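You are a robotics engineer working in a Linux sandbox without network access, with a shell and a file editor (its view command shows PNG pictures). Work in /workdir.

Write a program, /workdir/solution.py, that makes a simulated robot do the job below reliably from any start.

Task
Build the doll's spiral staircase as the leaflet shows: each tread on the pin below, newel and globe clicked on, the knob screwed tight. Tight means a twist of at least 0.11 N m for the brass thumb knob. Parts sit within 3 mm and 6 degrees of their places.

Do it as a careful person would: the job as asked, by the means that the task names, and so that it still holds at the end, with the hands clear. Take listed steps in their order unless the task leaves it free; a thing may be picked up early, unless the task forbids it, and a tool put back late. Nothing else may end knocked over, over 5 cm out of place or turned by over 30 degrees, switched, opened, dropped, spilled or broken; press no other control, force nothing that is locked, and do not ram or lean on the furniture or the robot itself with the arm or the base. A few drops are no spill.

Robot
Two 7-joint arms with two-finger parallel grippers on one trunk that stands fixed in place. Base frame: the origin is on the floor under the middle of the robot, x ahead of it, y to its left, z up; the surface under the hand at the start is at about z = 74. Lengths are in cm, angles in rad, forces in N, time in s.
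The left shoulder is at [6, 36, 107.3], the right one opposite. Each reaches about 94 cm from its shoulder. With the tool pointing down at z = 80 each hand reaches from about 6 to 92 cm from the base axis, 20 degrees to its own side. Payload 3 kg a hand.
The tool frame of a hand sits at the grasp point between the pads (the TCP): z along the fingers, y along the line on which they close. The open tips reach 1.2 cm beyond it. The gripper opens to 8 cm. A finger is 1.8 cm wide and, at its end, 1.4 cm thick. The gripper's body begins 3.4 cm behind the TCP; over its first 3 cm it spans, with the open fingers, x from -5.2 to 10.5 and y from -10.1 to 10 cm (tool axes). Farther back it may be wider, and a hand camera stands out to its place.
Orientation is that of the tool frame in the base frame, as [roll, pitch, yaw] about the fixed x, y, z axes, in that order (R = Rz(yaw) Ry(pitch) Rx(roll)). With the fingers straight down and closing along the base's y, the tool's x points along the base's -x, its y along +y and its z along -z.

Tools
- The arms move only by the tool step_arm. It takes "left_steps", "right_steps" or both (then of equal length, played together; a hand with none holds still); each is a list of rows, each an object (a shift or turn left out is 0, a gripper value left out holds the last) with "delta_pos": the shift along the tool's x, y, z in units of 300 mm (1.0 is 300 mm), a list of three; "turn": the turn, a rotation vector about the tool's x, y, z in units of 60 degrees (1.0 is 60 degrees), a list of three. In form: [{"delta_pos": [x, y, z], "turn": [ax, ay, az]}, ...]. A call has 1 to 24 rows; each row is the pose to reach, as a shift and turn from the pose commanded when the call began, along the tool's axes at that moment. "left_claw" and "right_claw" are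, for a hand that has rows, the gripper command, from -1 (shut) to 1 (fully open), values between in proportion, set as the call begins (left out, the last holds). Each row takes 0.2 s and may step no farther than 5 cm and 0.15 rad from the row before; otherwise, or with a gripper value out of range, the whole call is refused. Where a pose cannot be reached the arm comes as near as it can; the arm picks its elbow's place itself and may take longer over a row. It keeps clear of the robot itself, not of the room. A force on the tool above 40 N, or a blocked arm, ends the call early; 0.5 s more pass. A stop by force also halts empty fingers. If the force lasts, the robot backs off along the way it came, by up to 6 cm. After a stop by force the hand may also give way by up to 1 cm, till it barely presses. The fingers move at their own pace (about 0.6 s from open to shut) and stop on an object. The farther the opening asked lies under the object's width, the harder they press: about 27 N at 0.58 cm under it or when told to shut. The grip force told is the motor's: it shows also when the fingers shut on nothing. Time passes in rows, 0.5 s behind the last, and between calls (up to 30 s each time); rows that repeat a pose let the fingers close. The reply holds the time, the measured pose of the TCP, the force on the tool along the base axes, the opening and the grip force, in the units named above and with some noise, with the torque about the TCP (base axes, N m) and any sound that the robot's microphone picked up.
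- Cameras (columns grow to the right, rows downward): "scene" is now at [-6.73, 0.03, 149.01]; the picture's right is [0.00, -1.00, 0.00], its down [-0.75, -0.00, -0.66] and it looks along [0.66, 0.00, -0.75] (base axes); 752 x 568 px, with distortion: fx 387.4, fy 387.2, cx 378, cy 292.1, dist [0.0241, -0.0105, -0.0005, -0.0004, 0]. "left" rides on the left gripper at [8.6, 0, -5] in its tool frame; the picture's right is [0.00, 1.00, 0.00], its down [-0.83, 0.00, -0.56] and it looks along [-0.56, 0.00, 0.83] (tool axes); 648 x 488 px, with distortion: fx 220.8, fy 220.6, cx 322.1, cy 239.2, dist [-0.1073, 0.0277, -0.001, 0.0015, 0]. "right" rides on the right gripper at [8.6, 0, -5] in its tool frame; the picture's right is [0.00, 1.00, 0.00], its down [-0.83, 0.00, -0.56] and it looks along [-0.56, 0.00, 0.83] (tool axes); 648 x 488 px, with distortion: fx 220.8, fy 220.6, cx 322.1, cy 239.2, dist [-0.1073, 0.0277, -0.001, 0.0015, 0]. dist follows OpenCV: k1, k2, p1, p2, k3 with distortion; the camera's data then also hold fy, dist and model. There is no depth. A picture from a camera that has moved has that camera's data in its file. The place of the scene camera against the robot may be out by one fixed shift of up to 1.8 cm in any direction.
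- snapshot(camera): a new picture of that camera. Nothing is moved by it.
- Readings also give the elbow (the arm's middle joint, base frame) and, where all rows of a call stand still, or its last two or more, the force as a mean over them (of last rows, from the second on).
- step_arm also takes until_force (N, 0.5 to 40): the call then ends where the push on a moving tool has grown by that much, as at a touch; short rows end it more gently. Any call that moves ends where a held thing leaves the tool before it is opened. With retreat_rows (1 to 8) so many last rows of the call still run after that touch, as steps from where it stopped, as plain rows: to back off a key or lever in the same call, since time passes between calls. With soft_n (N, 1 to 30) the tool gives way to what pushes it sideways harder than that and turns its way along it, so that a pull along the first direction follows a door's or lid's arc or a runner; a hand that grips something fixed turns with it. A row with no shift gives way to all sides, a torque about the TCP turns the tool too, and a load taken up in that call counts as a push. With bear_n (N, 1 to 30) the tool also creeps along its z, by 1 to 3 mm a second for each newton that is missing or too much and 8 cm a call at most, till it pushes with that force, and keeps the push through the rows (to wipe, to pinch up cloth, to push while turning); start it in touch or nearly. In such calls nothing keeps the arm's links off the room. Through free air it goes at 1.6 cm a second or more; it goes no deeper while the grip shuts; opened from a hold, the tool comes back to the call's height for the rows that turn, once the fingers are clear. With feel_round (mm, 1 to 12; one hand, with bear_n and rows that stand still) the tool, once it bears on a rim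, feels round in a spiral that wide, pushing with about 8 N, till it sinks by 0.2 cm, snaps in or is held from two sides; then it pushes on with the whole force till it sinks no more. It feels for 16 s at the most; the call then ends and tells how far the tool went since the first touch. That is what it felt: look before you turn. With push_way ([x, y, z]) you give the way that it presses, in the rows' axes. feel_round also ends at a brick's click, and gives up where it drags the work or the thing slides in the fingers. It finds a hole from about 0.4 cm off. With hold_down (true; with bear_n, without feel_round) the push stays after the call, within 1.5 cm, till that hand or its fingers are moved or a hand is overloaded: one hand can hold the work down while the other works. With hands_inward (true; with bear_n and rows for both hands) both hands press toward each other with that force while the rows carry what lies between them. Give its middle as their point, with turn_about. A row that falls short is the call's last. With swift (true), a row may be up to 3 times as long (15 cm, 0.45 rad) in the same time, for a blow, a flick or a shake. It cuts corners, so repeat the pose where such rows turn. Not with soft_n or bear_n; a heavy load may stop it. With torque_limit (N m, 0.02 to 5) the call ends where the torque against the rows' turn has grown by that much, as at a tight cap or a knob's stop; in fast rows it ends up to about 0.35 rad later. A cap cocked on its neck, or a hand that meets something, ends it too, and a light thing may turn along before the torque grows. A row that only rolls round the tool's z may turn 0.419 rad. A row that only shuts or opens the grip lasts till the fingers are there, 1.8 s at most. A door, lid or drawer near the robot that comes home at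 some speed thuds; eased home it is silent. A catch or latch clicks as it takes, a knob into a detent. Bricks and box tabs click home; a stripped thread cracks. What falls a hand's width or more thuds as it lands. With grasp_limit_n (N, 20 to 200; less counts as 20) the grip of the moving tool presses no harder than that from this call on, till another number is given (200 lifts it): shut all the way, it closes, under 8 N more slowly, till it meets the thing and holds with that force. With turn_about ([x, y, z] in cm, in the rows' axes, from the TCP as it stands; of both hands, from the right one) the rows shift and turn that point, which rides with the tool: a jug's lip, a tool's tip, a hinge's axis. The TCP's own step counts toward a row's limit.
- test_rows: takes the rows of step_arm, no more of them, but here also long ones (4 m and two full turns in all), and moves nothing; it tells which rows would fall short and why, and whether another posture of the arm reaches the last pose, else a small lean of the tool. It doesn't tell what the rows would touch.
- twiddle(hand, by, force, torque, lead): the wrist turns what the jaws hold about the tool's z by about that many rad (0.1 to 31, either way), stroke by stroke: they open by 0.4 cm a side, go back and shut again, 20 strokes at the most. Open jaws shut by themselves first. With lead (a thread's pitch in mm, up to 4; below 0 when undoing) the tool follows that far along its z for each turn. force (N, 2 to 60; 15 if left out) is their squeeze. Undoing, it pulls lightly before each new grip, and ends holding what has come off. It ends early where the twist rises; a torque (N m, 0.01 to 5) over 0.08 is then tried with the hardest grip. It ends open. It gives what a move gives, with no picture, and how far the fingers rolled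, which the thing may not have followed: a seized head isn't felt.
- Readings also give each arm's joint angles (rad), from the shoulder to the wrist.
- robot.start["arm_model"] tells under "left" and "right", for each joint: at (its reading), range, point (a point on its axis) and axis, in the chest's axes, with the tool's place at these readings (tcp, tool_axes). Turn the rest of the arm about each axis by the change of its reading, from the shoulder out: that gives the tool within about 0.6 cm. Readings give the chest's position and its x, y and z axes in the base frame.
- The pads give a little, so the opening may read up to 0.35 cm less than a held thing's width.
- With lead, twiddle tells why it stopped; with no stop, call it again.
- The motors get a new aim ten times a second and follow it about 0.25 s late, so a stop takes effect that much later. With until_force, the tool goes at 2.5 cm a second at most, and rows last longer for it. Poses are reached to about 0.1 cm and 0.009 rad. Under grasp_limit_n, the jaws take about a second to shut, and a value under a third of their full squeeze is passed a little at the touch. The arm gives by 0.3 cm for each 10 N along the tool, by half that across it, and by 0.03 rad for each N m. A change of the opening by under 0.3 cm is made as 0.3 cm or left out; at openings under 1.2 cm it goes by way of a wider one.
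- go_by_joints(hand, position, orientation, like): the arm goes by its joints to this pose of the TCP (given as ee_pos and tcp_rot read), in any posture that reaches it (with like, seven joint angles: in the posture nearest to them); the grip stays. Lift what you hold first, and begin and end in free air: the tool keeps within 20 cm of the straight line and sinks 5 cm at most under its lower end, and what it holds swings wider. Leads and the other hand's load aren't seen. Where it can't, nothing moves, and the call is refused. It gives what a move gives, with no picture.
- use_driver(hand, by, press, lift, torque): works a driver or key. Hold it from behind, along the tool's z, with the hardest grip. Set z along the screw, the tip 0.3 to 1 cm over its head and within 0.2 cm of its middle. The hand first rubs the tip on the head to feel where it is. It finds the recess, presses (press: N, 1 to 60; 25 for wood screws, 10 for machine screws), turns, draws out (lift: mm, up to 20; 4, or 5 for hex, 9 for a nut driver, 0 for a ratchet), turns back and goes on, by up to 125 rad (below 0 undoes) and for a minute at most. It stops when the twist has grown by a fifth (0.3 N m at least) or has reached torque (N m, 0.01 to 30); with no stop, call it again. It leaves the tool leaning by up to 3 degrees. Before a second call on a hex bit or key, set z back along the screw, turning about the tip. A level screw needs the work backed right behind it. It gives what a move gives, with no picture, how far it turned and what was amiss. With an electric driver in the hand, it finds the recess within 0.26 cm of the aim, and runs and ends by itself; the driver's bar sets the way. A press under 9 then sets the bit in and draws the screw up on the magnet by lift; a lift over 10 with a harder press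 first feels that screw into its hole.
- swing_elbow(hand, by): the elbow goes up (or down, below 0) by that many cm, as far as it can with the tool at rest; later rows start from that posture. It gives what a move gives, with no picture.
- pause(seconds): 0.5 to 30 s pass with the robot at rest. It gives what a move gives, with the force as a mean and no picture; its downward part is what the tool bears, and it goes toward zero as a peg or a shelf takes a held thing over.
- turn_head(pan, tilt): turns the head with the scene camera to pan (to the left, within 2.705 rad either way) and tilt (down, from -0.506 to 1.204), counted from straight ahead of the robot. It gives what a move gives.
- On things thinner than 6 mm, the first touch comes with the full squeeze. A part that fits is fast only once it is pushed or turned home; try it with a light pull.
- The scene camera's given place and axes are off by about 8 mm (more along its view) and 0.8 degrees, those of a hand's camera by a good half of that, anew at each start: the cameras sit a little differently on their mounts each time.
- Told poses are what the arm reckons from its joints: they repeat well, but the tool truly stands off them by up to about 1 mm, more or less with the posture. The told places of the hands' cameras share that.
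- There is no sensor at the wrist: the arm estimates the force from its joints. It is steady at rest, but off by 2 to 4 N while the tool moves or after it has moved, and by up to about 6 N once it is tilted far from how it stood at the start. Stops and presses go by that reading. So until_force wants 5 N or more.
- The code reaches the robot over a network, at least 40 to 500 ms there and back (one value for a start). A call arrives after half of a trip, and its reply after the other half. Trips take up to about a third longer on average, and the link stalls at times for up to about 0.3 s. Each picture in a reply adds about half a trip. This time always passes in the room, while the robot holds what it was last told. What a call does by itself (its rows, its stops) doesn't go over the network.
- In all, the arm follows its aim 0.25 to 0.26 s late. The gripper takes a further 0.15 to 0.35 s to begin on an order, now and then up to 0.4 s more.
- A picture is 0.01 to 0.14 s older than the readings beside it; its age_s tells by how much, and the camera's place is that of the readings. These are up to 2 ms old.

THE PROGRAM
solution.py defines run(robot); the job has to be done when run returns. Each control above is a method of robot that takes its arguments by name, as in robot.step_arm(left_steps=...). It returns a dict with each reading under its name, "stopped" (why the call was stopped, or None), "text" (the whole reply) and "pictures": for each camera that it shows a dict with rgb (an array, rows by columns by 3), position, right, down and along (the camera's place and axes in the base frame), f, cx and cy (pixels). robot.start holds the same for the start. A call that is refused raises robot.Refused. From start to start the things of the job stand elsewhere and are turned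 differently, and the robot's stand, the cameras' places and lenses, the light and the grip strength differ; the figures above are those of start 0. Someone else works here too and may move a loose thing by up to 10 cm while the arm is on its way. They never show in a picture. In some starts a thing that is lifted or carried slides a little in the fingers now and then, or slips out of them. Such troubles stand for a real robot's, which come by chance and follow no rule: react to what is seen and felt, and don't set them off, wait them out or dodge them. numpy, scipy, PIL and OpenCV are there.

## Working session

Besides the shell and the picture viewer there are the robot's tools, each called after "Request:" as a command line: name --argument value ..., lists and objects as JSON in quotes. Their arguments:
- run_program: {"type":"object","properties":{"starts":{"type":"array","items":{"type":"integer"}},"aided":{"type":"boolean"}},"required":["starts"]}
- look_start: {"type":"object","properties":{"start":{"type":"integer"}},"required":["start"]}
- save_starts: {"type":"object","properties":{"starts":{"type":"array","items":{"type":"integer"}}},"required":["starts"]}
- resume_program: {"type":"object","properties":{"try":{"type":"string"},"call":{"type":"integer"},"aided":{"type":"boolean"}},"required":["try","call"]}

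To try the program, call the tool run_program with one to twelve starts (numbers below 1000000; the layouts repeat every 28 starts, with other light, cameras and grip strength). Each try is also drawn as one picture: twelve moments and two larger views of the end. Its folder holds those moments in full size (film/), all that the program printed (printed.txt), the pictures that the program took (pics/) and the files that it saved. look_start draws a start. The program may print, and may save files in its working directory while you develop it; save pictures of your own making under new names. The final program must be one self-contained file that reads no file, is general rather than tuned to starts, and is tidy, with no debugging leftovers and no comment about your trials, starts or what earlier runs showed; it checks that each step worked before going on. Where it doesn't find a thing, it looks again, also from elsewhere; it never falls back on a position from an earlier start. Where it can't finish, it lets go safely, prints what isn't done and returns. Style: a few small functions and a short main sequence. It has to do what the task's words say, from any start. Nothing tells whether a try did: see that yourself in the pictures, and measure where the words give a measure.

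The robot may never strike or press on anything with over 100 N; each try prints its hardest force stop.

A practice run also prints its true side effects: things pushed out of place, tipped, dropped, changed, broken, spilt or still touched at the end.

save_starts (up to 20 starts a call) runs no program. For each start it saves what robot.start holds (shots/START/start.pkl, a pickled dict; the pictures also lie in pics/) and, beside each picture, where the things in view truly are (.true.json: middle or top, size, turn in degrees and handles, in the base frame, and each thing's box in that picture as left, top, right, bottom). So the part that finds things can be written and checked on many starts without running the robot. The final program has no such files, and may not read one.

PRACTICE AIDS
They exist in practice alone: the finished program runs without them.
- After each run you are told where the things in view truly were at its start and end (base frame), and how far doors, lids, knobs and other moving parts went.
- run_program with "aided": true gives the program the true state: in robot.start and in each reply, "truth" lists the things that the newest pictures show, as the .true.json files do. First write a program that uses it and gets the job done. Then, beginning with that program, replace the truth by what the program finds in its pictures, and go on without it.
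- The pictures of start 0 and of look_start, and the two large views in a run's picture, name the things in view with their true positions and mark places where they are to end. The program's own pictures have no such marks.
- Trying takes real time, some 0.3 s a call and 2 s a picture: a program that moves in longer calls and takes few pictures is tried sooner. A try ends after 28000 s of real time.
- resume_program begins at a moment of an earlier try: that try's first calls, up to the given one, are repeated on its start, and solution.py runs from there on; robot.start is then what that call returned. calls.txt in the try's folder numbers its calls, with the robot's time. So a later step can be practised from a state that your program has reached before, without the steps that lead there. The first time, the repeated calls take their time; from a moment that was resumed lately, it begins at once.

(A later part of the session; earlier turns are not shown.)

```bash
cd /workdir; cat src/p7_room.py src/p7s_search.py
```

```text
# ---------------------------------------------------------------- room to move

TABLE_Z, MAT_HEIGHT = 74.0, 0.9
MAT = np.array([(-21.2, -38.8), (10.1, 38.8)])
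# Middle and half size, in the tool's frame, of the gripper's body, its camera and the wrist.
BODY = [((0, 0, -7.2), (2.0, 10.2, 3.8)), ((0, 0, -9.5), (3.2, 10.2, 1.5)), ((-4.0, 0, -6.6), (1.3, 1.6, 1.8)),
        ((6.4, 0, -6.8), (4.4, 2.0, 2.2)), ((0, 0, -20), (4.6, 4.6, 9)), ((0, -6.5, -14), (3.5, 3.2, 3))]
LINK_RADIUS = 6.0


class Thing:
    """A part, and where it is thought to be."""

    def __init__(self, model, at, placed=False):
        self.model, self.pose, self.placed = model, at, placed

    @property
    def cloud(self):
        return carry(self.pose, self.model.cloud)

    @property
    def middle(self):
        return carry(self.pose, self.model.middle)


def box_corners(boxes):
    signs = np.array(list(itertools.product((-1, 1), repeat=3)))
    return np.concatenate([np.array(middle) + signs * half for middle, half in boxes])


def box_gaps(tools, boxes, points):
    """For each tool pose, the least distance between boxes that ride on it and some points."""
    middles, halves = np.float32(boxes).transpose(1, 0, 2)
    gaps = []
    for at in tools:
        local = np.float32((points - at[:3, 3]) @ at[:3, :3])
        x, y, z = local.T
        local = local[(np.abs(x - 2.7) < 11.2) & (np.abs(y) < 13.3) & (z < 4.3), None]
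        outside = np.maximum(np.abs(local - middles) - halves, 0)
        gaps.append(np.sqrt(np.einsum("ijk,ijk->ij", outside, outside).min(initial=9)))
    return np.array(gaps)


def ride(tools, points):
    """Points of the tool's frame, for each of several tool poses."""
    return points @ tools[:, :3, :3].transpose(0, 2, 1) + tools[:, None, :3, 3]


class Room:
    """The robot, the base of the staircase and the parts around it."""

    def __init__(self, robot):
        self.robot = robot
        self.arms = [Arm(robot, hand) for hand in HANDS]
        self.arms[0].other, self.arms[1].other = self.arms[::-1]
        self.floor, self.things, self.finished = None, [], []
        # Spots on the mat that are not flat.
        self.pegs = np.zeros((0, 3))
        # Scores of grasps worked out so far, and the grasps that have failed in the present step.
        self.known, self.setbacks = {}, []

    def on_floor(self, point):
        return self.floor @ shift(*point)

    def track_floor(self, views, guess=None):
        """Follows the floor, which is loose, with all that is built on it; gives the change."""
        floor = floor_near(views, self.floor if guess is None else guess)
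        change = np.eye(4) if floor is None else floor @ inverse(self.floor)
        self.floor = change @ self.floor
        for thing in self.things:
            thing.pose = change @ thing.pose if thing.placed else thing.pose
        return change

    def among(self, things):
        """The same room with other parts in it."""
        room = copy.copy(self)
        room.things = list(things)
        return room

    def level(self, points):
        """The height of the table, the mat or the floor under some points."""
        flat = carry(inverse(self.floor), points)[..., :2]
        on_mat = np.all((flat > MAT[0]) & (flat < MAT[1]), -1)
        below = np.where(chequer(flat) != 0, 0, FLOOR_HEIGHT - MAT_HEIGHT * on_mat)
        return self.floor[2, 3] - below

    def wall_gaps(self, points):
        """How far points are from the leaflet behind the floor, the back shelf and the side wall."""
        x, y, z = np.moveaxis(carry(inverse(self.floor), points), -1, 0)
        leaflet = np.maximum.reduce([(12.5 + 0.42 * z - x) * 0.92, np.abs(y) - 26, z - 27.5])
        return np.minimum.reduce([leaflet, 32 - x, y + 68])

    def lacks(self, model):
        return KIT[model] - sum(thing.model is model for thing in self.things)

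    def admit(self, thing):
        """Adds a part that was found, unless the kit has no more of them or its room is taken."""
        shared = [np.mean(cKDTree(other.cloud).query(thing.cloud)[0] < 0.45) for other in self.things]
        if self.lacks(thing.model) and max(shared, default=0) < 0.2:
            self.things.append(thing)

    def fixtures(self):
        """Points on the rod, the ring and the floor's rim."""
        along = np.linspace(-4, 4, 25)
        rim = np.array([point for a in along for b in (-4, 4) for point in ((a, b, 0), (b, a, 0))]) * [*SQUARE, 0]
        return carry(self.floor, np.concatenate([rim, ROD.cloud + ROD_FOOT, RING.cloud + RING_FOOT]))

    def obstacles(self, arm, skip):
        """Points on the base, the parked other hand and all parts but one."""
        clouds = [self.fixtures(), carry(self.parking(arm.other), box_corners(BODY))]
        return np.concatenate(clouds + [thing.cloud for thing in self.things if thing is not skip])

    def threaded(self, at):
        """How far down the rod a part at some pose is; 0 if it is not on it."""
        x, y, z = (inverse(self.on_floor(ROD_FOOT)) @ at)[:3, 3]
        return max(ROD_LENGTH - z, 0) * (np.hypot(x, y) < 0.7)

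    def shoulder_gaps(self, points):
        """How far points are from the foot and the shoulder of either arm."""
        distance = np.min([np.linalg.norm((points - arm.pivots[0])[..., :2], axis=-1) for arm in self.arms], 0)
        return distance - np.interp(points[..., 2] - self.arms[0].pivots[0, 2], (-20, -8, 12, 30), (10, 15, 15, 10))

    def margins(self, arm, tools, opening, grasped=None, with_load=True, joints=None):
        """The gap round an arm and its reach to spare at tool poses; the fingers may be near a part to be grasped."""
        tools, fingers = np.array(tools), finger_boxes(opening)
        points = self.obstacles(arm, arm.load)
        links, spare = arm.limbs(arm.postures(tools) if joints is None else joints, tools)
        tips, body = ride(tools, box_corners(fingers)), ride(tools, box_corners(BODY))
        tree = cKDTree(points)
        gaps = [box_gaps(tools, BODY + fingers, points), self.shoulder_gaps(body).min(1),
                8 * (tips[..., 2] - self.level(tips) - 0.05).min(1), (body[..., 2] - self.level(body)).min(1),
                self.wall_gaps(np.concatenate([tips, body], 1)).min(1),
                np.minimum(self.wall_gaps(links), tree.query(links, distance_upper_bound=12)[0]).min(1) - LINK_RADIUS]
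        if arm.load and with_load:
            load = ride(tools @ arm.held, arm.load.model.cloud)
            gaps += [self.wall_gaps(load).min(1), tree.query(load, distance_upper_bound=4)[0].min(1)]
        if grasped:
            gaps.append(3 * box_gaps(tools, BODY + fingers, grasped.cloud))
        return np.minimum.reduce(gaps), spare

    def reach(self, arm, goal):
        """Takes a hand to a goal, and tells if there was a clear way."""
        return Trip(self, arm, goal).go()

    def travel(self, arm, goal):
        if not self.reach(arm, goal):
            raise Trouble(f"no clear way for the {arm.hand} arm")

    def parking(self, arm):
        return tool((68, self.floor[1, 3] + 46 * arm.side, TABLE_Z + 34), 180)

    def is_parked(self, arm):
        return apart(arm.pose, self.parking(arm))[0] < 1

    def park(self, arm):
        """Takes a hand out of the way, to its own side; if need be the robot finds the way itself."""
        goal = self.parking(arm)
        if not (self.is_parked(arm) or self.reach(arm, goal)):
            arm.glide(moved(arm.pose, 8 * UP), 1.0, until_force=10)
            if not arm.swing(goal, arm.postures(goal)[0]):
                raise Trouble(f"the {arm.hand} arm cannot get out of the way")


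class Trip:
    """A move through free air that ends in the posture with which the goal was planned."""

    def __init__(self, room, arm, goal):
        self.room, self.arm, self.goal = room, arm, goal
        self.posture, self.ends = arm.postures(goal)[0], np.array([arm.pose, goal])
        margins = np.array(room.margins(arm, self.ends, arm.opening, joints=np.array([arm.joints, self.posture])))
        self.end_margins = np.minimum(0.7 * margins, margins - 0.1)

    def is_clear(self, tools, joints):
        """Whether the arm keeps a gap and some reach to spare; less will do near an end that is itself tight."""
        away = np.linalg.norm(tools[:, None, :2, 3] - self.ends[:, :2, 3], axis=2)
        wanted = np.minimum((self.end_margins[:, None] + 0.15 * away).min(2), [[2.0], [0.2]])
        return np.all(np.array(self.room.margins(self.arm, tools, self.arm.opening, joints=joints)) > wanted)

    def straight(self, joints, start, end):
        """The posture at the end of a straight move, if that is clear."""
        distance, angle = apart(start, end)
        if max(distance, angle) < 0.2:
            return joints
        path = np.array(line(start, end, np.linspace(0, 1, int(distance / 2.5 + angle / 12) + 3)[1:]))
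        trail = self.arm.track(joints, path)
        return trail[-1] if self.is_clear(path, trail) else None

    def suits(self, joints, wanted):
        """Whether a posture is near enough to another; with the upper arm upright, joints 1 and 3 act as one."""
        if joints is None:
            return False
        off = joints - wanted
        off[[0, 2]] = off[0] + off[2], off[0] * np.sin(wanted[1])
        return np.abs(off).max() < 0.15 + 0.1 * np.clip(self.end_margins[0, 1], 0, 2)

    def swings(self, joints, wanted):
        """Postures a short swing apart that lead to another without sagging; none if that way is not clear."""
        arm = self.arm
        stops = np.linspace(joints, wanted, int(np.abs(wanted - joints).max() / 1.3) + 2)
        tools = arm.forward(stops)[0]
        tools[:, 2, 3] = np.maximum(tools[:, 2, 3], np.linspace(*tools[[0, -1], 2, 3], len(stops)))
        stops = np.array([arm.track(stop, [at, at])[-1] for stop, at in zip(stops, tools)])
        trail = np.concatenate([np.linspace(a, b, int(np.abs(b - a).sum() / 0.2) + 3)[1:]
                                for a, b in zip(stops, stops[1:])])
        return stops[1:] if self.is_clear(arm.forward(trail)[0], trail) else stops[:0]

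    def crossings(self):
        """Poses over the hand and over the goal between which to cross, the low and direct ones first."""
        arm, goal = self.arm, self.goal
        hanging = 1 + goal[2, 3] - carry(goal @ arm.held, arm.load.model.cloud)[:, 2].min() if arm.load else 3.0
        home = arm.pivots[0] + [45, 0, 0]
        for height in np.arange(max(self.ends[:, 2, 3].min(), TABLE_Z + 10 + hanging), TABLE_Z + 50, 4):
            for pull in (0, 0.2, 0.6):
                yield [moved(end, pull * (home - end[:3, 3]) * [1, 1, 0] + max(height - end[2, 3], 0) * UP)
                       for end in (arm.pose, goal)]

    def go(self):
        """Moves straight, or else up, across and down; across by the joints where a line would wind the arm."""
        arm, goal = self.arm, self.goal
        if self.suits(self.straight(arm.joints, arm.pose, goal), self.posture):
            arm.run(goal)
            return True
        for over_hand, over_goal in self.crossings():
            risen = self.straight(arm.joints, arm.pose, over_hand)
            poised = None if risen is None else self.straight(self.posture, goal, over_goal)
            if poised is None:
                continue
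            if self.suits(self.straight(risen, over_hand, over_goal), poised):
                arm.run(over_hand, over_goal, goal)
                return True
            stops = self.swings(risen, poised)
            if len(stops):
                arm.run(over_hand)
                if all(map(arm.swing, [*arm.forward(stops)[0][:-1], over_goal], stops)):
                    arm.run(goal)
                    return True
        return False
# ---------------------------------------------------------------- finding the loose parts

CELL, LAYER, LAYERS, BORDER = 0.3, 0.5, 14, 22
SEARCHED = ((-26, 22), (-54, 54))
LEVEL = ((0.4, 0.4, 0.05), (FIXED, FIXED, 0.15))
KIT = {LANDING: 1, TREAD: 11, TOPIARY: 1, NEWEL: 1, KNOB: 1, GLOBE: 1, COLLAR: 1}
LEANS = {TOPIARY: (0, 90), NEWEL: (0, 90), KNOB: (0, 40, 90, 135), GLOBE: (0,), COLLAR: (0, 45, 90)}


def attitudes(model):
    """The ways in which a part can rest, with its middle over the origin."""
    if model.round:
        rests = [about("y", angle) for angle in LEANS[model]]
    else:
        hull, downs = ConvexHull(model.points).equations, [-UP]
        depths = -(hull[:, :3] @ model.cloud.mean(0) + hull[:, 3])
        for normal, depth in zip(hull[:, :3], depths):
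            if depth <= depths[hull[:, :3] @ normal > 0.95].min() and max(downs @ normal) < 0.95:
                downs.append(normal)
        rests = [pose(axes=turn_onto(down, -UP)) for down in downs]
    for rest in rests:
        rest = moved(rest, -np.r_[carry(rest, model.middle)[:2], carry(rest, model.points)[:, 2].min()])
        for angle in range(0, 360, 15 if not model.round else 30 if lean(rest) > 1 else 360):
            yield about("z", angle) @ rest


def colour_volume(room, views):
    """Layers of cells over the ground, and for each colour how much each cell looks like it."""
    x, y = np.meshgrid(*(np.arange(*span, CELL) for span in SEARCHED), indexing="ij")
    ground = carry(room.floor, np.stack([x, y, 0 * x], -1))
    ground[..., 2] = room.level(ground)
    cells = np.concatenate([ground + (layer + 0.5) * LAYER * UP for layer in range(LAYERS)])
    sums, total = dict.fromkeys(COLOURS, 0.0), 1e-5
    for view in views:
        rows, cols = view.rgb.shape[:2]
        coarse = np.mgrid[4:cols:8, 4:rows:8].T
        clear = in_sight(view, view.eye + 30 * view.rays(coarse)).reshape(coarse.shape[:2])
        clear = cv2.resize(cv2.erode(np.float32(clear), None), (cols, rows))
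        pixels = view.project(cells)
        weight = sample(clear, pixels) / np.float32(np.sum((cells - view.eye) ** 2, -1))
        total = total + weight
        sums = {colour: sums[colour] + weight * sample(likeness(view.smooth, colour), pixels) for colour in COLOURS}
    volume = {colour: (sums[colour] / total).reshape(LAYERS, *x.shape) for colour in COLOURS}
    # Beside the mat a part may also stick out at the mat's height.
    beside = ground[..., 2] < ground[..., 2].min() + 0.1
    for values in volume.values():
        values[:-2] = np.maximum(values[:-2], values[2:] * beside)
    return cells.reshape(LAYERS, *ground.shape), volume


def resemblance(volume, model, attitude):
    """For each ground cell, how much more of the part's colours show within it than around it."""
    scores, shares = [], []
    for colour, inner in model.bulk.items():
        inner = carry(attitude, inner)
        around = (inner[:, None] + polar(0.9, np.arange(0, 360, 45))).reshape(-1, 3)
        around = thinned(around[cKDTree(inner[:, :2]).query(around[:, :2])[0] > 0.75], 0.9)
        rows, cols = np.array(volume[colour].shape[1:]) - 2 * BORDER
        means = []
        for points in (inner, around):
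            layers = np.clip(points[:, 2] // LAYER, 0, LAYERS - 1).astype(int)
            corners = np.clip(np.rint(points[:, :2] / CELL).astype(int) + BORDER, 0, 2 * BORDER)
            means.append(sum(volume[colour][layer, row:row + rows, col:col + cols]
                             for layer, (row, col) in zip(layers, corners)) / len(points))
        scores.append(means[0] - means[1])
        shares.append(len(inner))
    return np.average(scores, 0, shares)


def grounded(room, model, at):
    """A pose set down on the ground and, where it overhangs a step, also tipped over that."""
    cloud = carry(at, model.cloud)
    foot = cloud[cloud[:, 2] < cloud[:, 2].min() + 0.3]
    centre, levels = foot.mean(0), room.level(foot)
    slope = np.linalg.lstsq((foot - centre)[:, :2], levels - levels.mean(), rcond=0.1)[0]
    for tip in [np.zeros(3), np.cross([*slope, 0], UP)][:1 + (np.ptp(levels) > 0)]:
        tipped = pose(centre, turn(tip)) @ pose(-centre) @ at
        cloud = carry(tipped, model.cloud)
        yield moved(tipped, (room.level(cloud) - cloud[:, 2]).max() * UP)


def candidates(room, ground, volume, model, rests):
    """Likely spots for a part, the likeliest first, each with its score and some rough poses."""
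    scores = np.float32([resemblance(volume, model, rest) for rest in rests])
    best = scores.max(0) * (room.wall_gaps(ground) > 0)
    leans = np.round([lean(rest) for rest in rests])
    while best.max() > 0.1:
        distance = np.linalg.norm(ground - ground[np.unravel_index(best.argmax(), best.shape)], axis=2)
        near = distance < 2.6
        local = scores[:, near]
        ranked = np.argsort(-local.max(1))[:len(rests) if model.round else 16]
        chosen = [k for angle in np.unique(leans) for k in ranked[leans[ranked] == angle][:4]]
        rough = [pose(ground[near][local[k].argmax()], room.floor[:3, :3]) @ rests[k] for k in chosen]
        yield best.max(), [at for guess in rough for at in grounded(room, model, guess)]
        best[distance < (2.6 if model.round else 4.5)] = 0


def best_of(views, model, guesses, reaches):
    return max([fit(views, model, guess, (0.8, 0.3), reaches) for guess in guesses], key=lambda found: found[1])


def best_attitude(views, model, at):
    """Which way the collar or the knob lies. Its outline hardly tells, so each edge of a hole or a tip counts."""
    def evidence(weights):
        return np.sum(weights - 0.3)

    centre = model.cloud.mean(0)
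    turns = [about("z", facing) @ about("y", angle) for angle in range(0, 181, 30)
             for facing in range(0, 360, 30 if angle % 180 else 360)]
    found = [fit(views, model, pose(carry(at, centre)) @ turned @ pose(-centre), (0.5, 0.3 if lean(turned) else FIXED),
                 (6, 4, 3, 2), evidence) for turned in turns]
    best, _ = max(found, key=lambda entry: entry[1] + 4 * len(views) * (lean(entry[0]) < 1))
    if model is COLLAR and best[:3, 2] @ (UP + at[:3, 2]) < 0:
        best = best @ pose(2 * model.middle) @ about("x", 180)
    return pose(best[:3, 3], turn_onto(at[:3, 2], best[:3, 2]) @ at[:3, :3])


def globe_attitude(views, at):
    """Which way the globe lies. If it has rolled, its hole shows as a spot that is darker than a ring round it."""
    centre, spokes = carry(at, GLOBE.middle), np.arange(0, 360, 30)
    turns = Rotation.from_euler("yz", list(itertools.product(range(54, 181, 6), range(0, 360, 6))), True).as_matrix()
    outward = np.r_[polar(0.17, spokes, -0.98), polar(0.63, spokes, -0.78)] @ turns.transpose(0, 2, 1)
    points, (darkness, total) = centre + 0.86 * outward, np.zeros((2, len(turns)))
    for view in views:
        facing = np.sum(outward * unit(view.eye - points), -1) * in_sight(view, points)
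        spot, ring = np.split(np.log(sample(view.smooth, view.project(points))[..., :2].sum(-1) + 20), 2, 1)
        # Only opposite points of the ring count, so that smooth shading cancels out.
        pairs = np.minimum(facing[:, 12:], np.roll(facing[:, 12:], 6, 1)) > 0.15
        weight = np.clip(facing[:, :12].mean(1) / 0.4, 0, 1) * pairs.any(1)
        darkness += weight * ((ring * pairs).sum(1) / np.maximum(pairs.sum(1), 1) - spot.mean(1))
        total += weight
    darkness /= np.sqrt(np.maximum(total, 1))
    axis = turns[darkness.argmax(), :, 2] if darkness.max() > 0.42 else UP
    return pose(centre, turn_onto(at[:3, 2], axis) @ at[:3, :3]) @ pose(-GLOBE.middle)


def best_fit(room, views, model, guesses):
    """The best outline fit from several rough poses; a part that stands flat is set level."""
    middle = carry(guesses[0], model.middle[None])
    views = [view for view in views if in_sight(view, middle)[0]]
    views = sorted(views, key=lambda view: np.linalg.norm(view.eye - middle))[:7]
    at, quality = best_of(views[:4], model, guesses, WIDE[1:5])
    if model in (COLLAR, KNOB) and quality > GOOD_FIT / 2:
        at = best_attitude(views[:5], model, at)
    # The balusters can also match one place too far round.
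    angles = (0,) if model.round else (-7, 0, 7)
    at, quality = best_of(views, model, [at @ about("z", angle) for angle in angles], WIDE[2:])
    if model is GLOBE:
        at = globe_attitude(views, at)
    flat, *overhanging = grounded(room, model, pose(at[:3, 3]) @ about("z", heading(at)))
    if lean(at) < (5 if overhanging else 20) and apart(at, flat)[0] < 0.6:
        return fit(views, model, flat, LEVEL, WIDE[2:])
    return at, quality


def find_parts(room, views):
    """Adds to the room's things the parts of the kit that it lacks, as far as the views show them."""
    cells, colours = colour_volume(room, views)
    for fallen in (False, False, True):
        known = np.concatenate([room.fixtures()] + [thing.cloud for thing in room.things])
        free = cKDTree(known).query(cells, distance_upper_bound=1.2)[0] > 1.2
        volume = {colour: np.pad(values * free, [(0, 0)] + [(BORDER, BORDER)] * 2, "edge") for colour, values in colours.items()}
        offers = []
        for model in filter(room.lacks, KIT):
            rests = [rest for rest in attitudes(model) if fallen or model.round or lean(rest) < 1]
            spots = candidates(room, cells[0] - LAYER / 2 * UP, volume, model, rests)
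            for score, guesses in itertools.islice(spots, room.lacks(model) + 3):
                at, quality = best_fit(room, views, model, guesses)
                offers += [(quality + score / 2, Thing(model, at))] * int(quality > GOOD_FIT)
        for _, thing in sorted(offers, key=lambda offer: -offer[0]):
            room.admit(thing)


# Where the hand cameras look from, in the floor's frame and mirrored for the right hand: x, y, z, facing, tilt.
LOOKOUTS = [(-25, 38, 24, 180, 0), (-12, 38, 24, 180, 0), (-2, 32, 24, 180, 0), (-12, 19, 24, 180, 0),
            (-25, 19, 24, 180, 0), (-28, 2, 22, 180, 0), (-18, 4, 21, 170, 0), (-18, 0, 34, 180, 25),
            (-6, 18, 34, 110, 30), (-2, 21, 21, 95, 5)]
MORE_LOOKOUTS = [(-30, 48, 22, 170, 10), (-16, 50, 22, 170, 10), (-3, 46, 22, 170, 0), (2, 36, 22, 110, 15),
                 (-14, 30, 22, 150, 25), (-22, 26, 20, 120, 25), (-24, 8, 19, 180, 20), (-8, 10, 34, 180, 15)]


def survey(room, lookouts):
    """Pictures from those lookouts that each hand can reach."""
    views = []
    for arm in room.arms:
        room.park(arm.other)
        arm.grip(8)
        for x, y, z, facing, tilt in lookouts:
            goal = room.floor @ tool((x, arm.side * y, z), arm.side * facing, tilt) @ shift(*-CAMERA)
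            if np.min(room.margins(arm, [goal], 8)) > 2.5 and room.reach(arm, goal):
                views.append(arm.view())
    return views


def take_stock(room, views, place=None):
    """Finds all the loose parts anew; one may be on its way into a place."""
    for more in ([], MORE_LOOKOUTS):
        views = views + survey(room, more) if more else views
        room.things = [thing for thing in room.things if thing.placed]
        if place:
            at, quality = best_fit(room, views, place.model, place.on_the_way())
            if quality > GOOD_FIT + 0.05 and np.linalg.norm((at - place.pose)[:2, 3]) < 0.6:
                room.admit(Thing(place.model, at))
        find_parts(room, views)
        if not any(map(room.lacks, KIT)):
            break


def look_again(room, place):
    """Finds the floor and the loose parts anew."""
    views = survey(room, LOOKOUTS)
    if floor_near(views, room.floor) is None:
        room.track_floor(views, max((spot_floor(view, TABLE_Z) for view in views), key=lambda found: found[0])[1])
    room.track_floor(views)
    take_stock(room, views, place)


def find_floor(room):
    """Draws the hands back and finds the floor roughly, turning the head if need be."""
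    for arm in room.arms:
        raised = moved(arm.pose, max(TABLE_Z + 34 - arm.pose[2, 3], 0) * UP)
        arm.run(raised, tool((52, 42 * arm.side, TABLE_Z + 34), 180))
    for pan in (0.0, 0.5, -0.5):
        room.robot.turn_head(pan=pan, tilt=0.85)
        score, floor = spot_floor(View(room.robot.snapshot(camera="scene")["pictures"]["scene"]), TABLE_Z)
        if score > 0.3:
            return floor
    raise Trouble("the chequered floor is not in sight")


def get_bearings(room):
    """Finds the floor, calibrates the hand cameras on it and finds the parts."""
    room.floor = find_floor(room)
    views = survey(room, LOOKOUTS)
    try:
        room.floor, mounts = calibrate(views, TABLE_Z)
    except Trouble:
        views += survey(room, MORE_LOOKOUTS)
        room.floor, mounts = calibrate(views, TABLE_Z)
    for arm in room.arms:
        own = [view for view in views if view.hand == arm.hand]
        arm.mount, arm.cast = mounts[arm.hand], colour_cast(own, room.floor)
        for view in own:
            view.balance(arm.cast)
    take_stock(room, views)
    # The newel comes standing on a peg.
    room.pegs = np.reshape([thing.pose[:3, 3] for thing in room.things if thing.model is NEWEL], (-1, 3))
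```

```bash
cd /workdir; cat src/p8_plan.py
```

```text
# ---------------------------------------------------------------- choosing a grasp

LOOK_HEIGHT = 7.0
CLICKING, FASTENED = (NEWEL, GLOBE), (NEWEL, GLOBE, KNOB)
# Scores of a grasp: about the gap round the hand in cm, and up to 1 more for reach to spare.
FAIR, SCANT, AMPLE = 0.9, 1.2, 2.1


class Grasp:
    """Where the tool sits on a part, how wide the part is there, and how unwelcome that hold is."""

    def __init__(self, kind, site, tilt, back, width, cost):
        self.pose = site @ tool((0, 0, 0), 0, tilt) @ shift(z=-back)
        self.kind, self.tilt, self.width, self.cost = kind, tilt, width, cost
        self.opening = width + 1.7


def rail_grasps(degrees):
    site = about("z", degrees) @ shift(RAIL_RADIUS - 0.05, 0, rail_height(min(degrees, 30)) - 0.1)
    return [Grasp("rail", site @ about("z", facing), tilt, 0.0, 0.36, abs(tilt - 35) / 150)
            for facing in (-90, 90) for tilt in (-55, -45, -30, -15, 0, 15, 30, 45, 55, 65)]


def hub_grasps(degrees):
    square = [Grasp("hub", about("z", degrees + facing) @ shift(z=1.1), tilt, 0.6, 1.84, 0.8)
              for facing in (0, 180) for tilt in range(-60, 61, 20)]
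    return square + [Grasp("hub", about("z", degrees + facing) @ shift(z=1.4), tilt, 0.6, 1.84, 1.2 + abs(tilt) / 200)
                     for facing in range(30, 360, 30) if facing != 180 for tilt in (-25, 0, 25, 45)]


def waist_grasps(width, *holds, tilts=range(-90, 91, 15)):
    """Grasps across a turned part; each hold is a height on its axis and how far short of that the tool stays."""
    return [Grasp("waist", shift(z=height), tilt, back, width, min(abs(tilt) / 50, 0.6 + abs(tilt) / 150) + back / 2)
            for tilt in tilts for height, back in holds]


GRASPS = {TREAD: rail_grasps(22.5) + hub_grasps(15),
          LANDING: rail_grasps(22.5) + rail_grasps(37.5) + hub_grasps(30),
          TOPIARY: waist_grasps(2.36, (2.9, 0), (2.9, 0.7)),
          NEWEL: waist_grasps(1.22, (4.1, 0), (4.1, 0.8)),
          GLOBE: waist_grasps(1.74, (0.95, 0.5), (0.95, 0.8)) + waist_grasps(1.74, (0.35, 0.95), tilts=(-67, -60, 75))
          + [Grasp("ball", shift(z=0.92) @ about("y", 90) @ about("z", angle), 0, 0.8, 1.78, 1.7)
             for angle in range(15, 360, 30)],
          COLLAR: waist_grasps(1.76, (1.0, 0.5), (1.0, 0.8), (1.5, 0.4)),
          KNOB: waist_grasps(2.42, (0.85, 0.55), (1.15, 0.78))
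          + [Grasp("waist", shift(z=2.0), tilt, 0.05, 2.42, 1.2) for tilt in (-25, 35, 42)]}
GRASPS = {model: sorted(grasps, key=lambda grasp: grasp.cost) for model, grasps in GRASPS.items()}


def backed(at, distance):
    """A tool's pose drawn between up and back, the way that open fingers slide off a part."""
    return moved(at, distance * unit(UP - at[2, 1] * at[:3, 1] - 0.5 * at[:3, 2]))


def ease(room, arm, thing, grasp, at, rise=0.0):
    """How roomy a grasp is on a part at a pose, and that pose, turned as suits best if the part is round.

    The hand must also be free while it lifts the part by `rise`.
    """
    key = (arm, thing, grasp, at.tobytes(), rise, *room.things)
    if key in room.known:
        return room.known[key]
    options = at @ np.array([about("z", angle) for angle in range(0, 360, 10 if thing.model.round else 360)])
    tools = options @ grasp.pose
    others = room.among(other for other in room.things if other is not thing)
    stages = [backed(t, height) for height in (0, 3, LOOK_HEIGHT) for t in tools]
    stages += [moved(t, height * UP) for height in np.arange(rise, 2, -4) for t in tools]
    margins = others.margins(arm, stages, grasp.opening, Thing(thing.model, at))
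    margins = np.reshape(margins, (2, -1, len(options)))
    # A hand that draws back from a place need not get all the way up.
    margins[1, 2] += 2 * (rise > 0)
    gap, spare = margins.min(1)
    score = np.minimum(gap, 1.5) + np.minimum(spare, 6) / 6 + 0.05 * np.minimum(gap, 3) + 0.01 * np.minimum(spare, 15)
    score -= 0.04 * max(-arm.side * at[1, 3] - 13, 0)
    score[(gap < 0.35) | (spare < 0.5)] = -np.inf
    room.known[key] = score.max(), options[score.argmax()]
    return room.known[key]


class Plan:
    """One arm taking one part from its start to a target."""

    def __init__(self, score, arm, thing, grasp, start, place, target):
        self.score, self.arm, self.thing, self.grasp = score, arm, thing, grasp
        self.start, self.place, self.target = start, place, target


def score_of(plan):
    return plan.score if plan else -np.inf


class Place:
    """Where on the floor a part is to go, the pin, ring or rod that guides it there, and the grasps that suit."""

    def __init__(self, room, model, seat, guide=None, allowed=lambda grasp: True):
        self.room, self.model, self.seat, self.guide = room, model, seat, guide
        self.grasps = list(filter(allowed, GRASPS[model]))
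        self.rise = carry(guide.pose, guide.model.points)[:, 2].max() - seat[2, 3] if guide else 0.0

    @property
    def pose(self):
        return self.room.floor @ self.seat

    def loose(self):
        """The parts that could go here."""
        return [thing for thing in self.room.things if thing.model is self.model and not thing.placed]

    def is_filled(self):
        """Whether a part sits here; a loose one that only has to rest here then counts as placed."""
        for thing in self.room.things:
            distance, angle = apart(thing.pose, self.pose)
            seated = distance < 0.45 and (lean(thing.pose) if self.model.round else angle) < 5
            if thing.model is self.model and (thing.placed if self.model in FASTENED else seated):
                thing.placed = True
                return True
        return False

    def on_the_way(self):
        """Rough poses of a part that was lost on its way down into this place."""
        return [self.pose @ shift(z=height) @ about("z", angle) for height in np.arange(0, self.rise, 0.8)
                for angle in ((0,) if self.model.round else (0, -12, 12))]

    def plan(self, things):
        """The roomiest way to bring one of some like parts here, if there is any."""
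        best = None
        for grasp, arm in itertools.product(self.grasps, self.room.arms):
            if best and best.score > 2.5 - grasp.cost:
                break
            for thing in things:
                at_start, start = ease(self.room, arm, thing, grasp, thing.pose, self.room.threaded(thing.pose))
                if 0.9 * at_start + 0.28 - grasp.cost > score_of(best):
                    at_target, target = ease(self.room, arm, things[0], grasp, self.pose, self.rise + 1)
                    score = 0.8 * min(at_start, at_target) + 0.1 * (at_start + at_target) - grasp.cost
                    score -= 0.4 * self.room.setbacks.count((arm, grasp))
                    if score > score_of(best):
                        best = Plan(score, arm, thing, grasp, start, self, target)
        return best


def standing_places(room, model, count):
    """Upright poses for a part at some well-spaced spots on the mat, the emptiest first."""
    spots = carry(room.floor, [(x, y, MAT_HEIGHT - FLOOR_HEIGHT) for x in (-15.5, -11, -6, 0)
                               for y in range(-30, 31, 3) if x < -15 or abs(y) > 17])
    loads = [arm.load for arm in room.arms]
    taken = np.concatenate([room.fixtures(), room.pegs] + [thing.cloud for thing in room.things if thing not in loads])
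    space = cKDTree(taken[:, :2]).query(spots[:, :2])[0]
    chosen = []
    for index in np.argsort(-np.minimum(space, 13) + 0.03 * np.abs(spots[:, 1] - room.floor[1, 3])):
        spaced = all(np.linalg.norm(spots[index] - spot) > 10 for spot in chosen)
        if spaced and space[index] > (3.5 if model.round else 5.5):
            chosen.append(spots[index])
    return [pose(spot) @ about("z", angle) @ shift(*-model.middle[:2])
            for spot in chosen[:count] for angle in range(0, 360, 45)]


def plan_to(room, things, at):
    """A way to bring one of some like parts to a pose on the mat."""
    return Place(room, things[0].model, inverse(room.floor) @ at).plan(things)


def plan_stopover(room, things, onward, count=4):
    """A way to stand one of some like parts on the mat, at a spot that `onward` scores well."""
    model, best = things[0].model, None
    spots = [(onward(Thing(model, at)), at) for at in standing_places(room, model, count)[::8 if model.round else 1]]
    for score, at in sorted(spots, key=lambda spot: -spot[0])[:8]:
        if score <= score_of(best):
            break
        plan = plan_to(room, things, at)
        if plan:
            plan.score = min(plan.score + 0.5, score)
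            best = max(best, plan, key=score_of)
    return best


def plan_way(room, things, place):
    """The best way to bring one of some like parts to a place: directly, or by a stopover on the mat."""
    direct = place.plan(things)
    if score_of(direct) > FAIR:
        return direct
    stopover = plan_stopover(room, things, lambda thing: score_of(place.plan([thing])))
    return stopover if score_of(stopover) > score_of(direct) + 0.3 else direct


def best_grasp(room, thing, at, grasps, rise=0.0, ample=2.5):
    """The score of the roomiest grasp on a part at a pose, or of an ample one, and the tool's pose for it."""
    best = -1.0, None
    for grasp, arm in itertools.product(grasps, room.arms):
        if best[0] < min(ample, 2.5 - grasp.cost):
            score, turned = ease(room, arm, thing, grasp, at, rise)
            best = (score - grasp.cost, turned @ grasp.pose) if score - grasp.cost > best[0] else best
    return best


def access(room, thing):
    """How roomy it will be to pick a part up once the staircase stands, up to a score that is ample."""
    grasps, ample = [grasp for grasp in GRASPS[thing.model] if grasp.cost < 0.9], AMPLE - 0.5 * thing.model.round
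    return min(best_grasp(room.among(room.finished), thing, thing.pose, grasps, 0, ample)[0], ample)


def hand_gap(hands, thing):
    """How far a part is from a hand on its way down to some poses."""
    stages = [backed(hand, height) for hand in hands for height in (0, 3, LOOK_HEIGHT)]
    return box_gaps(stages, BODY + finger_boxes(4), thing.cloud).min(initial=3)


def plan_aside(room, thing, hands=()):
    """A way to move a part to a spot where it will be easy to get at, and clear of some poses of a hand."""
    def roomy(stood):
        return access(room, stood) if hand_gap(hands, stood) > 2 and access(room, stood) > SCANT + 0.2 else -np.inf

    return plan_stopover(room, [thing], roomy, 6)


def plan_clearing(room, place):
    """A way to move aside a loose part that badly hampers the hand, at a place or at the part that goes there."""
    bare = room.among(thing for thing in room.things if thing.placed)
    for thing in place.loose():
        direct = Place(bare, place.model, place.seat, place.guide, place.grasps.__contains__).plan([thing])
        ends = [(thing, place.pose, [direct.grasp] if direct else place.grasps, place.rise + 1),
                (thing, thing.pose, [direct.grasp] if direct else GRASPS[thing.model])]
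        ideal = [best_grasp(bare, *end) for end in ends]
        cramped = [hand for end, (score, hand) in zip(ends, ideal)
                   if best_grasp(room, *end, ample=SCANT)[0] < min(score - 0.4, SCANT)]
        others = [other for other in room.things if not other.placed and other is not thing]
        for other in sorted(others, key=lambda other: hand_gap(cramped, other)):
            if hand_gap(cramped, other) < 1.5:
                plan = plan_aside(room, other, [hand for _, hand in ideal if hand is not None])
                if plan:
                    return plan
    return None


def plan_roll(room, thing):
    """A way to lay a fallen part on its side at a roomier spot, its top toward the robot, to be stood up from there."""
    lying = [at @ about("y", min(lean(thing.pose), 95)) for at in standing_places(room, thing.model, 2)]
    plans = [plan_to(room, [thing], next(grounded(room, thing.model, at))) for at in lying if at[0, 2] < -0.5]
    return max(plans, key=score_of, default=None)


def plan_rescue(room, place):
    """A way to move aside a part that is needed late and that the staircase would shut in."""
    for thing in room.things:
        late = thing.model in (LANDING, COLLAR, KNOB) and thing.model is not place.model and not thing.placed
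        if late and access(room, thing) < SCANT:
            aside = plan_aside(room, thing)
            if score_of(aside) > access(room, thing) + 0.6:
                return aside
    return None


def choose(room, place):
    """The next move toward filling a place; of like parts, those that will be hard to get at go first."""
    loose = place.loose()
    if not loose:
        raise Trouble(f"no loose {place.model.name} is in sight")
    room.known.clear()
    threaded = [thing for thing in loose if room.threaded(thing.pose)]
    plan = threaded and plan_way(room, threaded, place) or plan_rescue(room, place)
    if plan:
        return plan
    for low, high in ((-1, SCANT), (SCANT, AMPLE), (AMPLE, np.inf)):
        things = [thing for thing in loose if low <= access(room, thing) < high]
        if things and score_of(plan) < FAIR:
            plan = max(plan, plan_way(room, things, place), key=score_of)
    if score_of(plan) < FAIR:
        plan = plan_clearing(room, place) or plan
    if not plan and place.model.round and lean(loose[0].pose) > 60:
        plan = plan_roll(room, loose[0])
    if not plan:
        raise Trouble(f"the fingers cannot get at the {place.model.name}")
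    return plan
```

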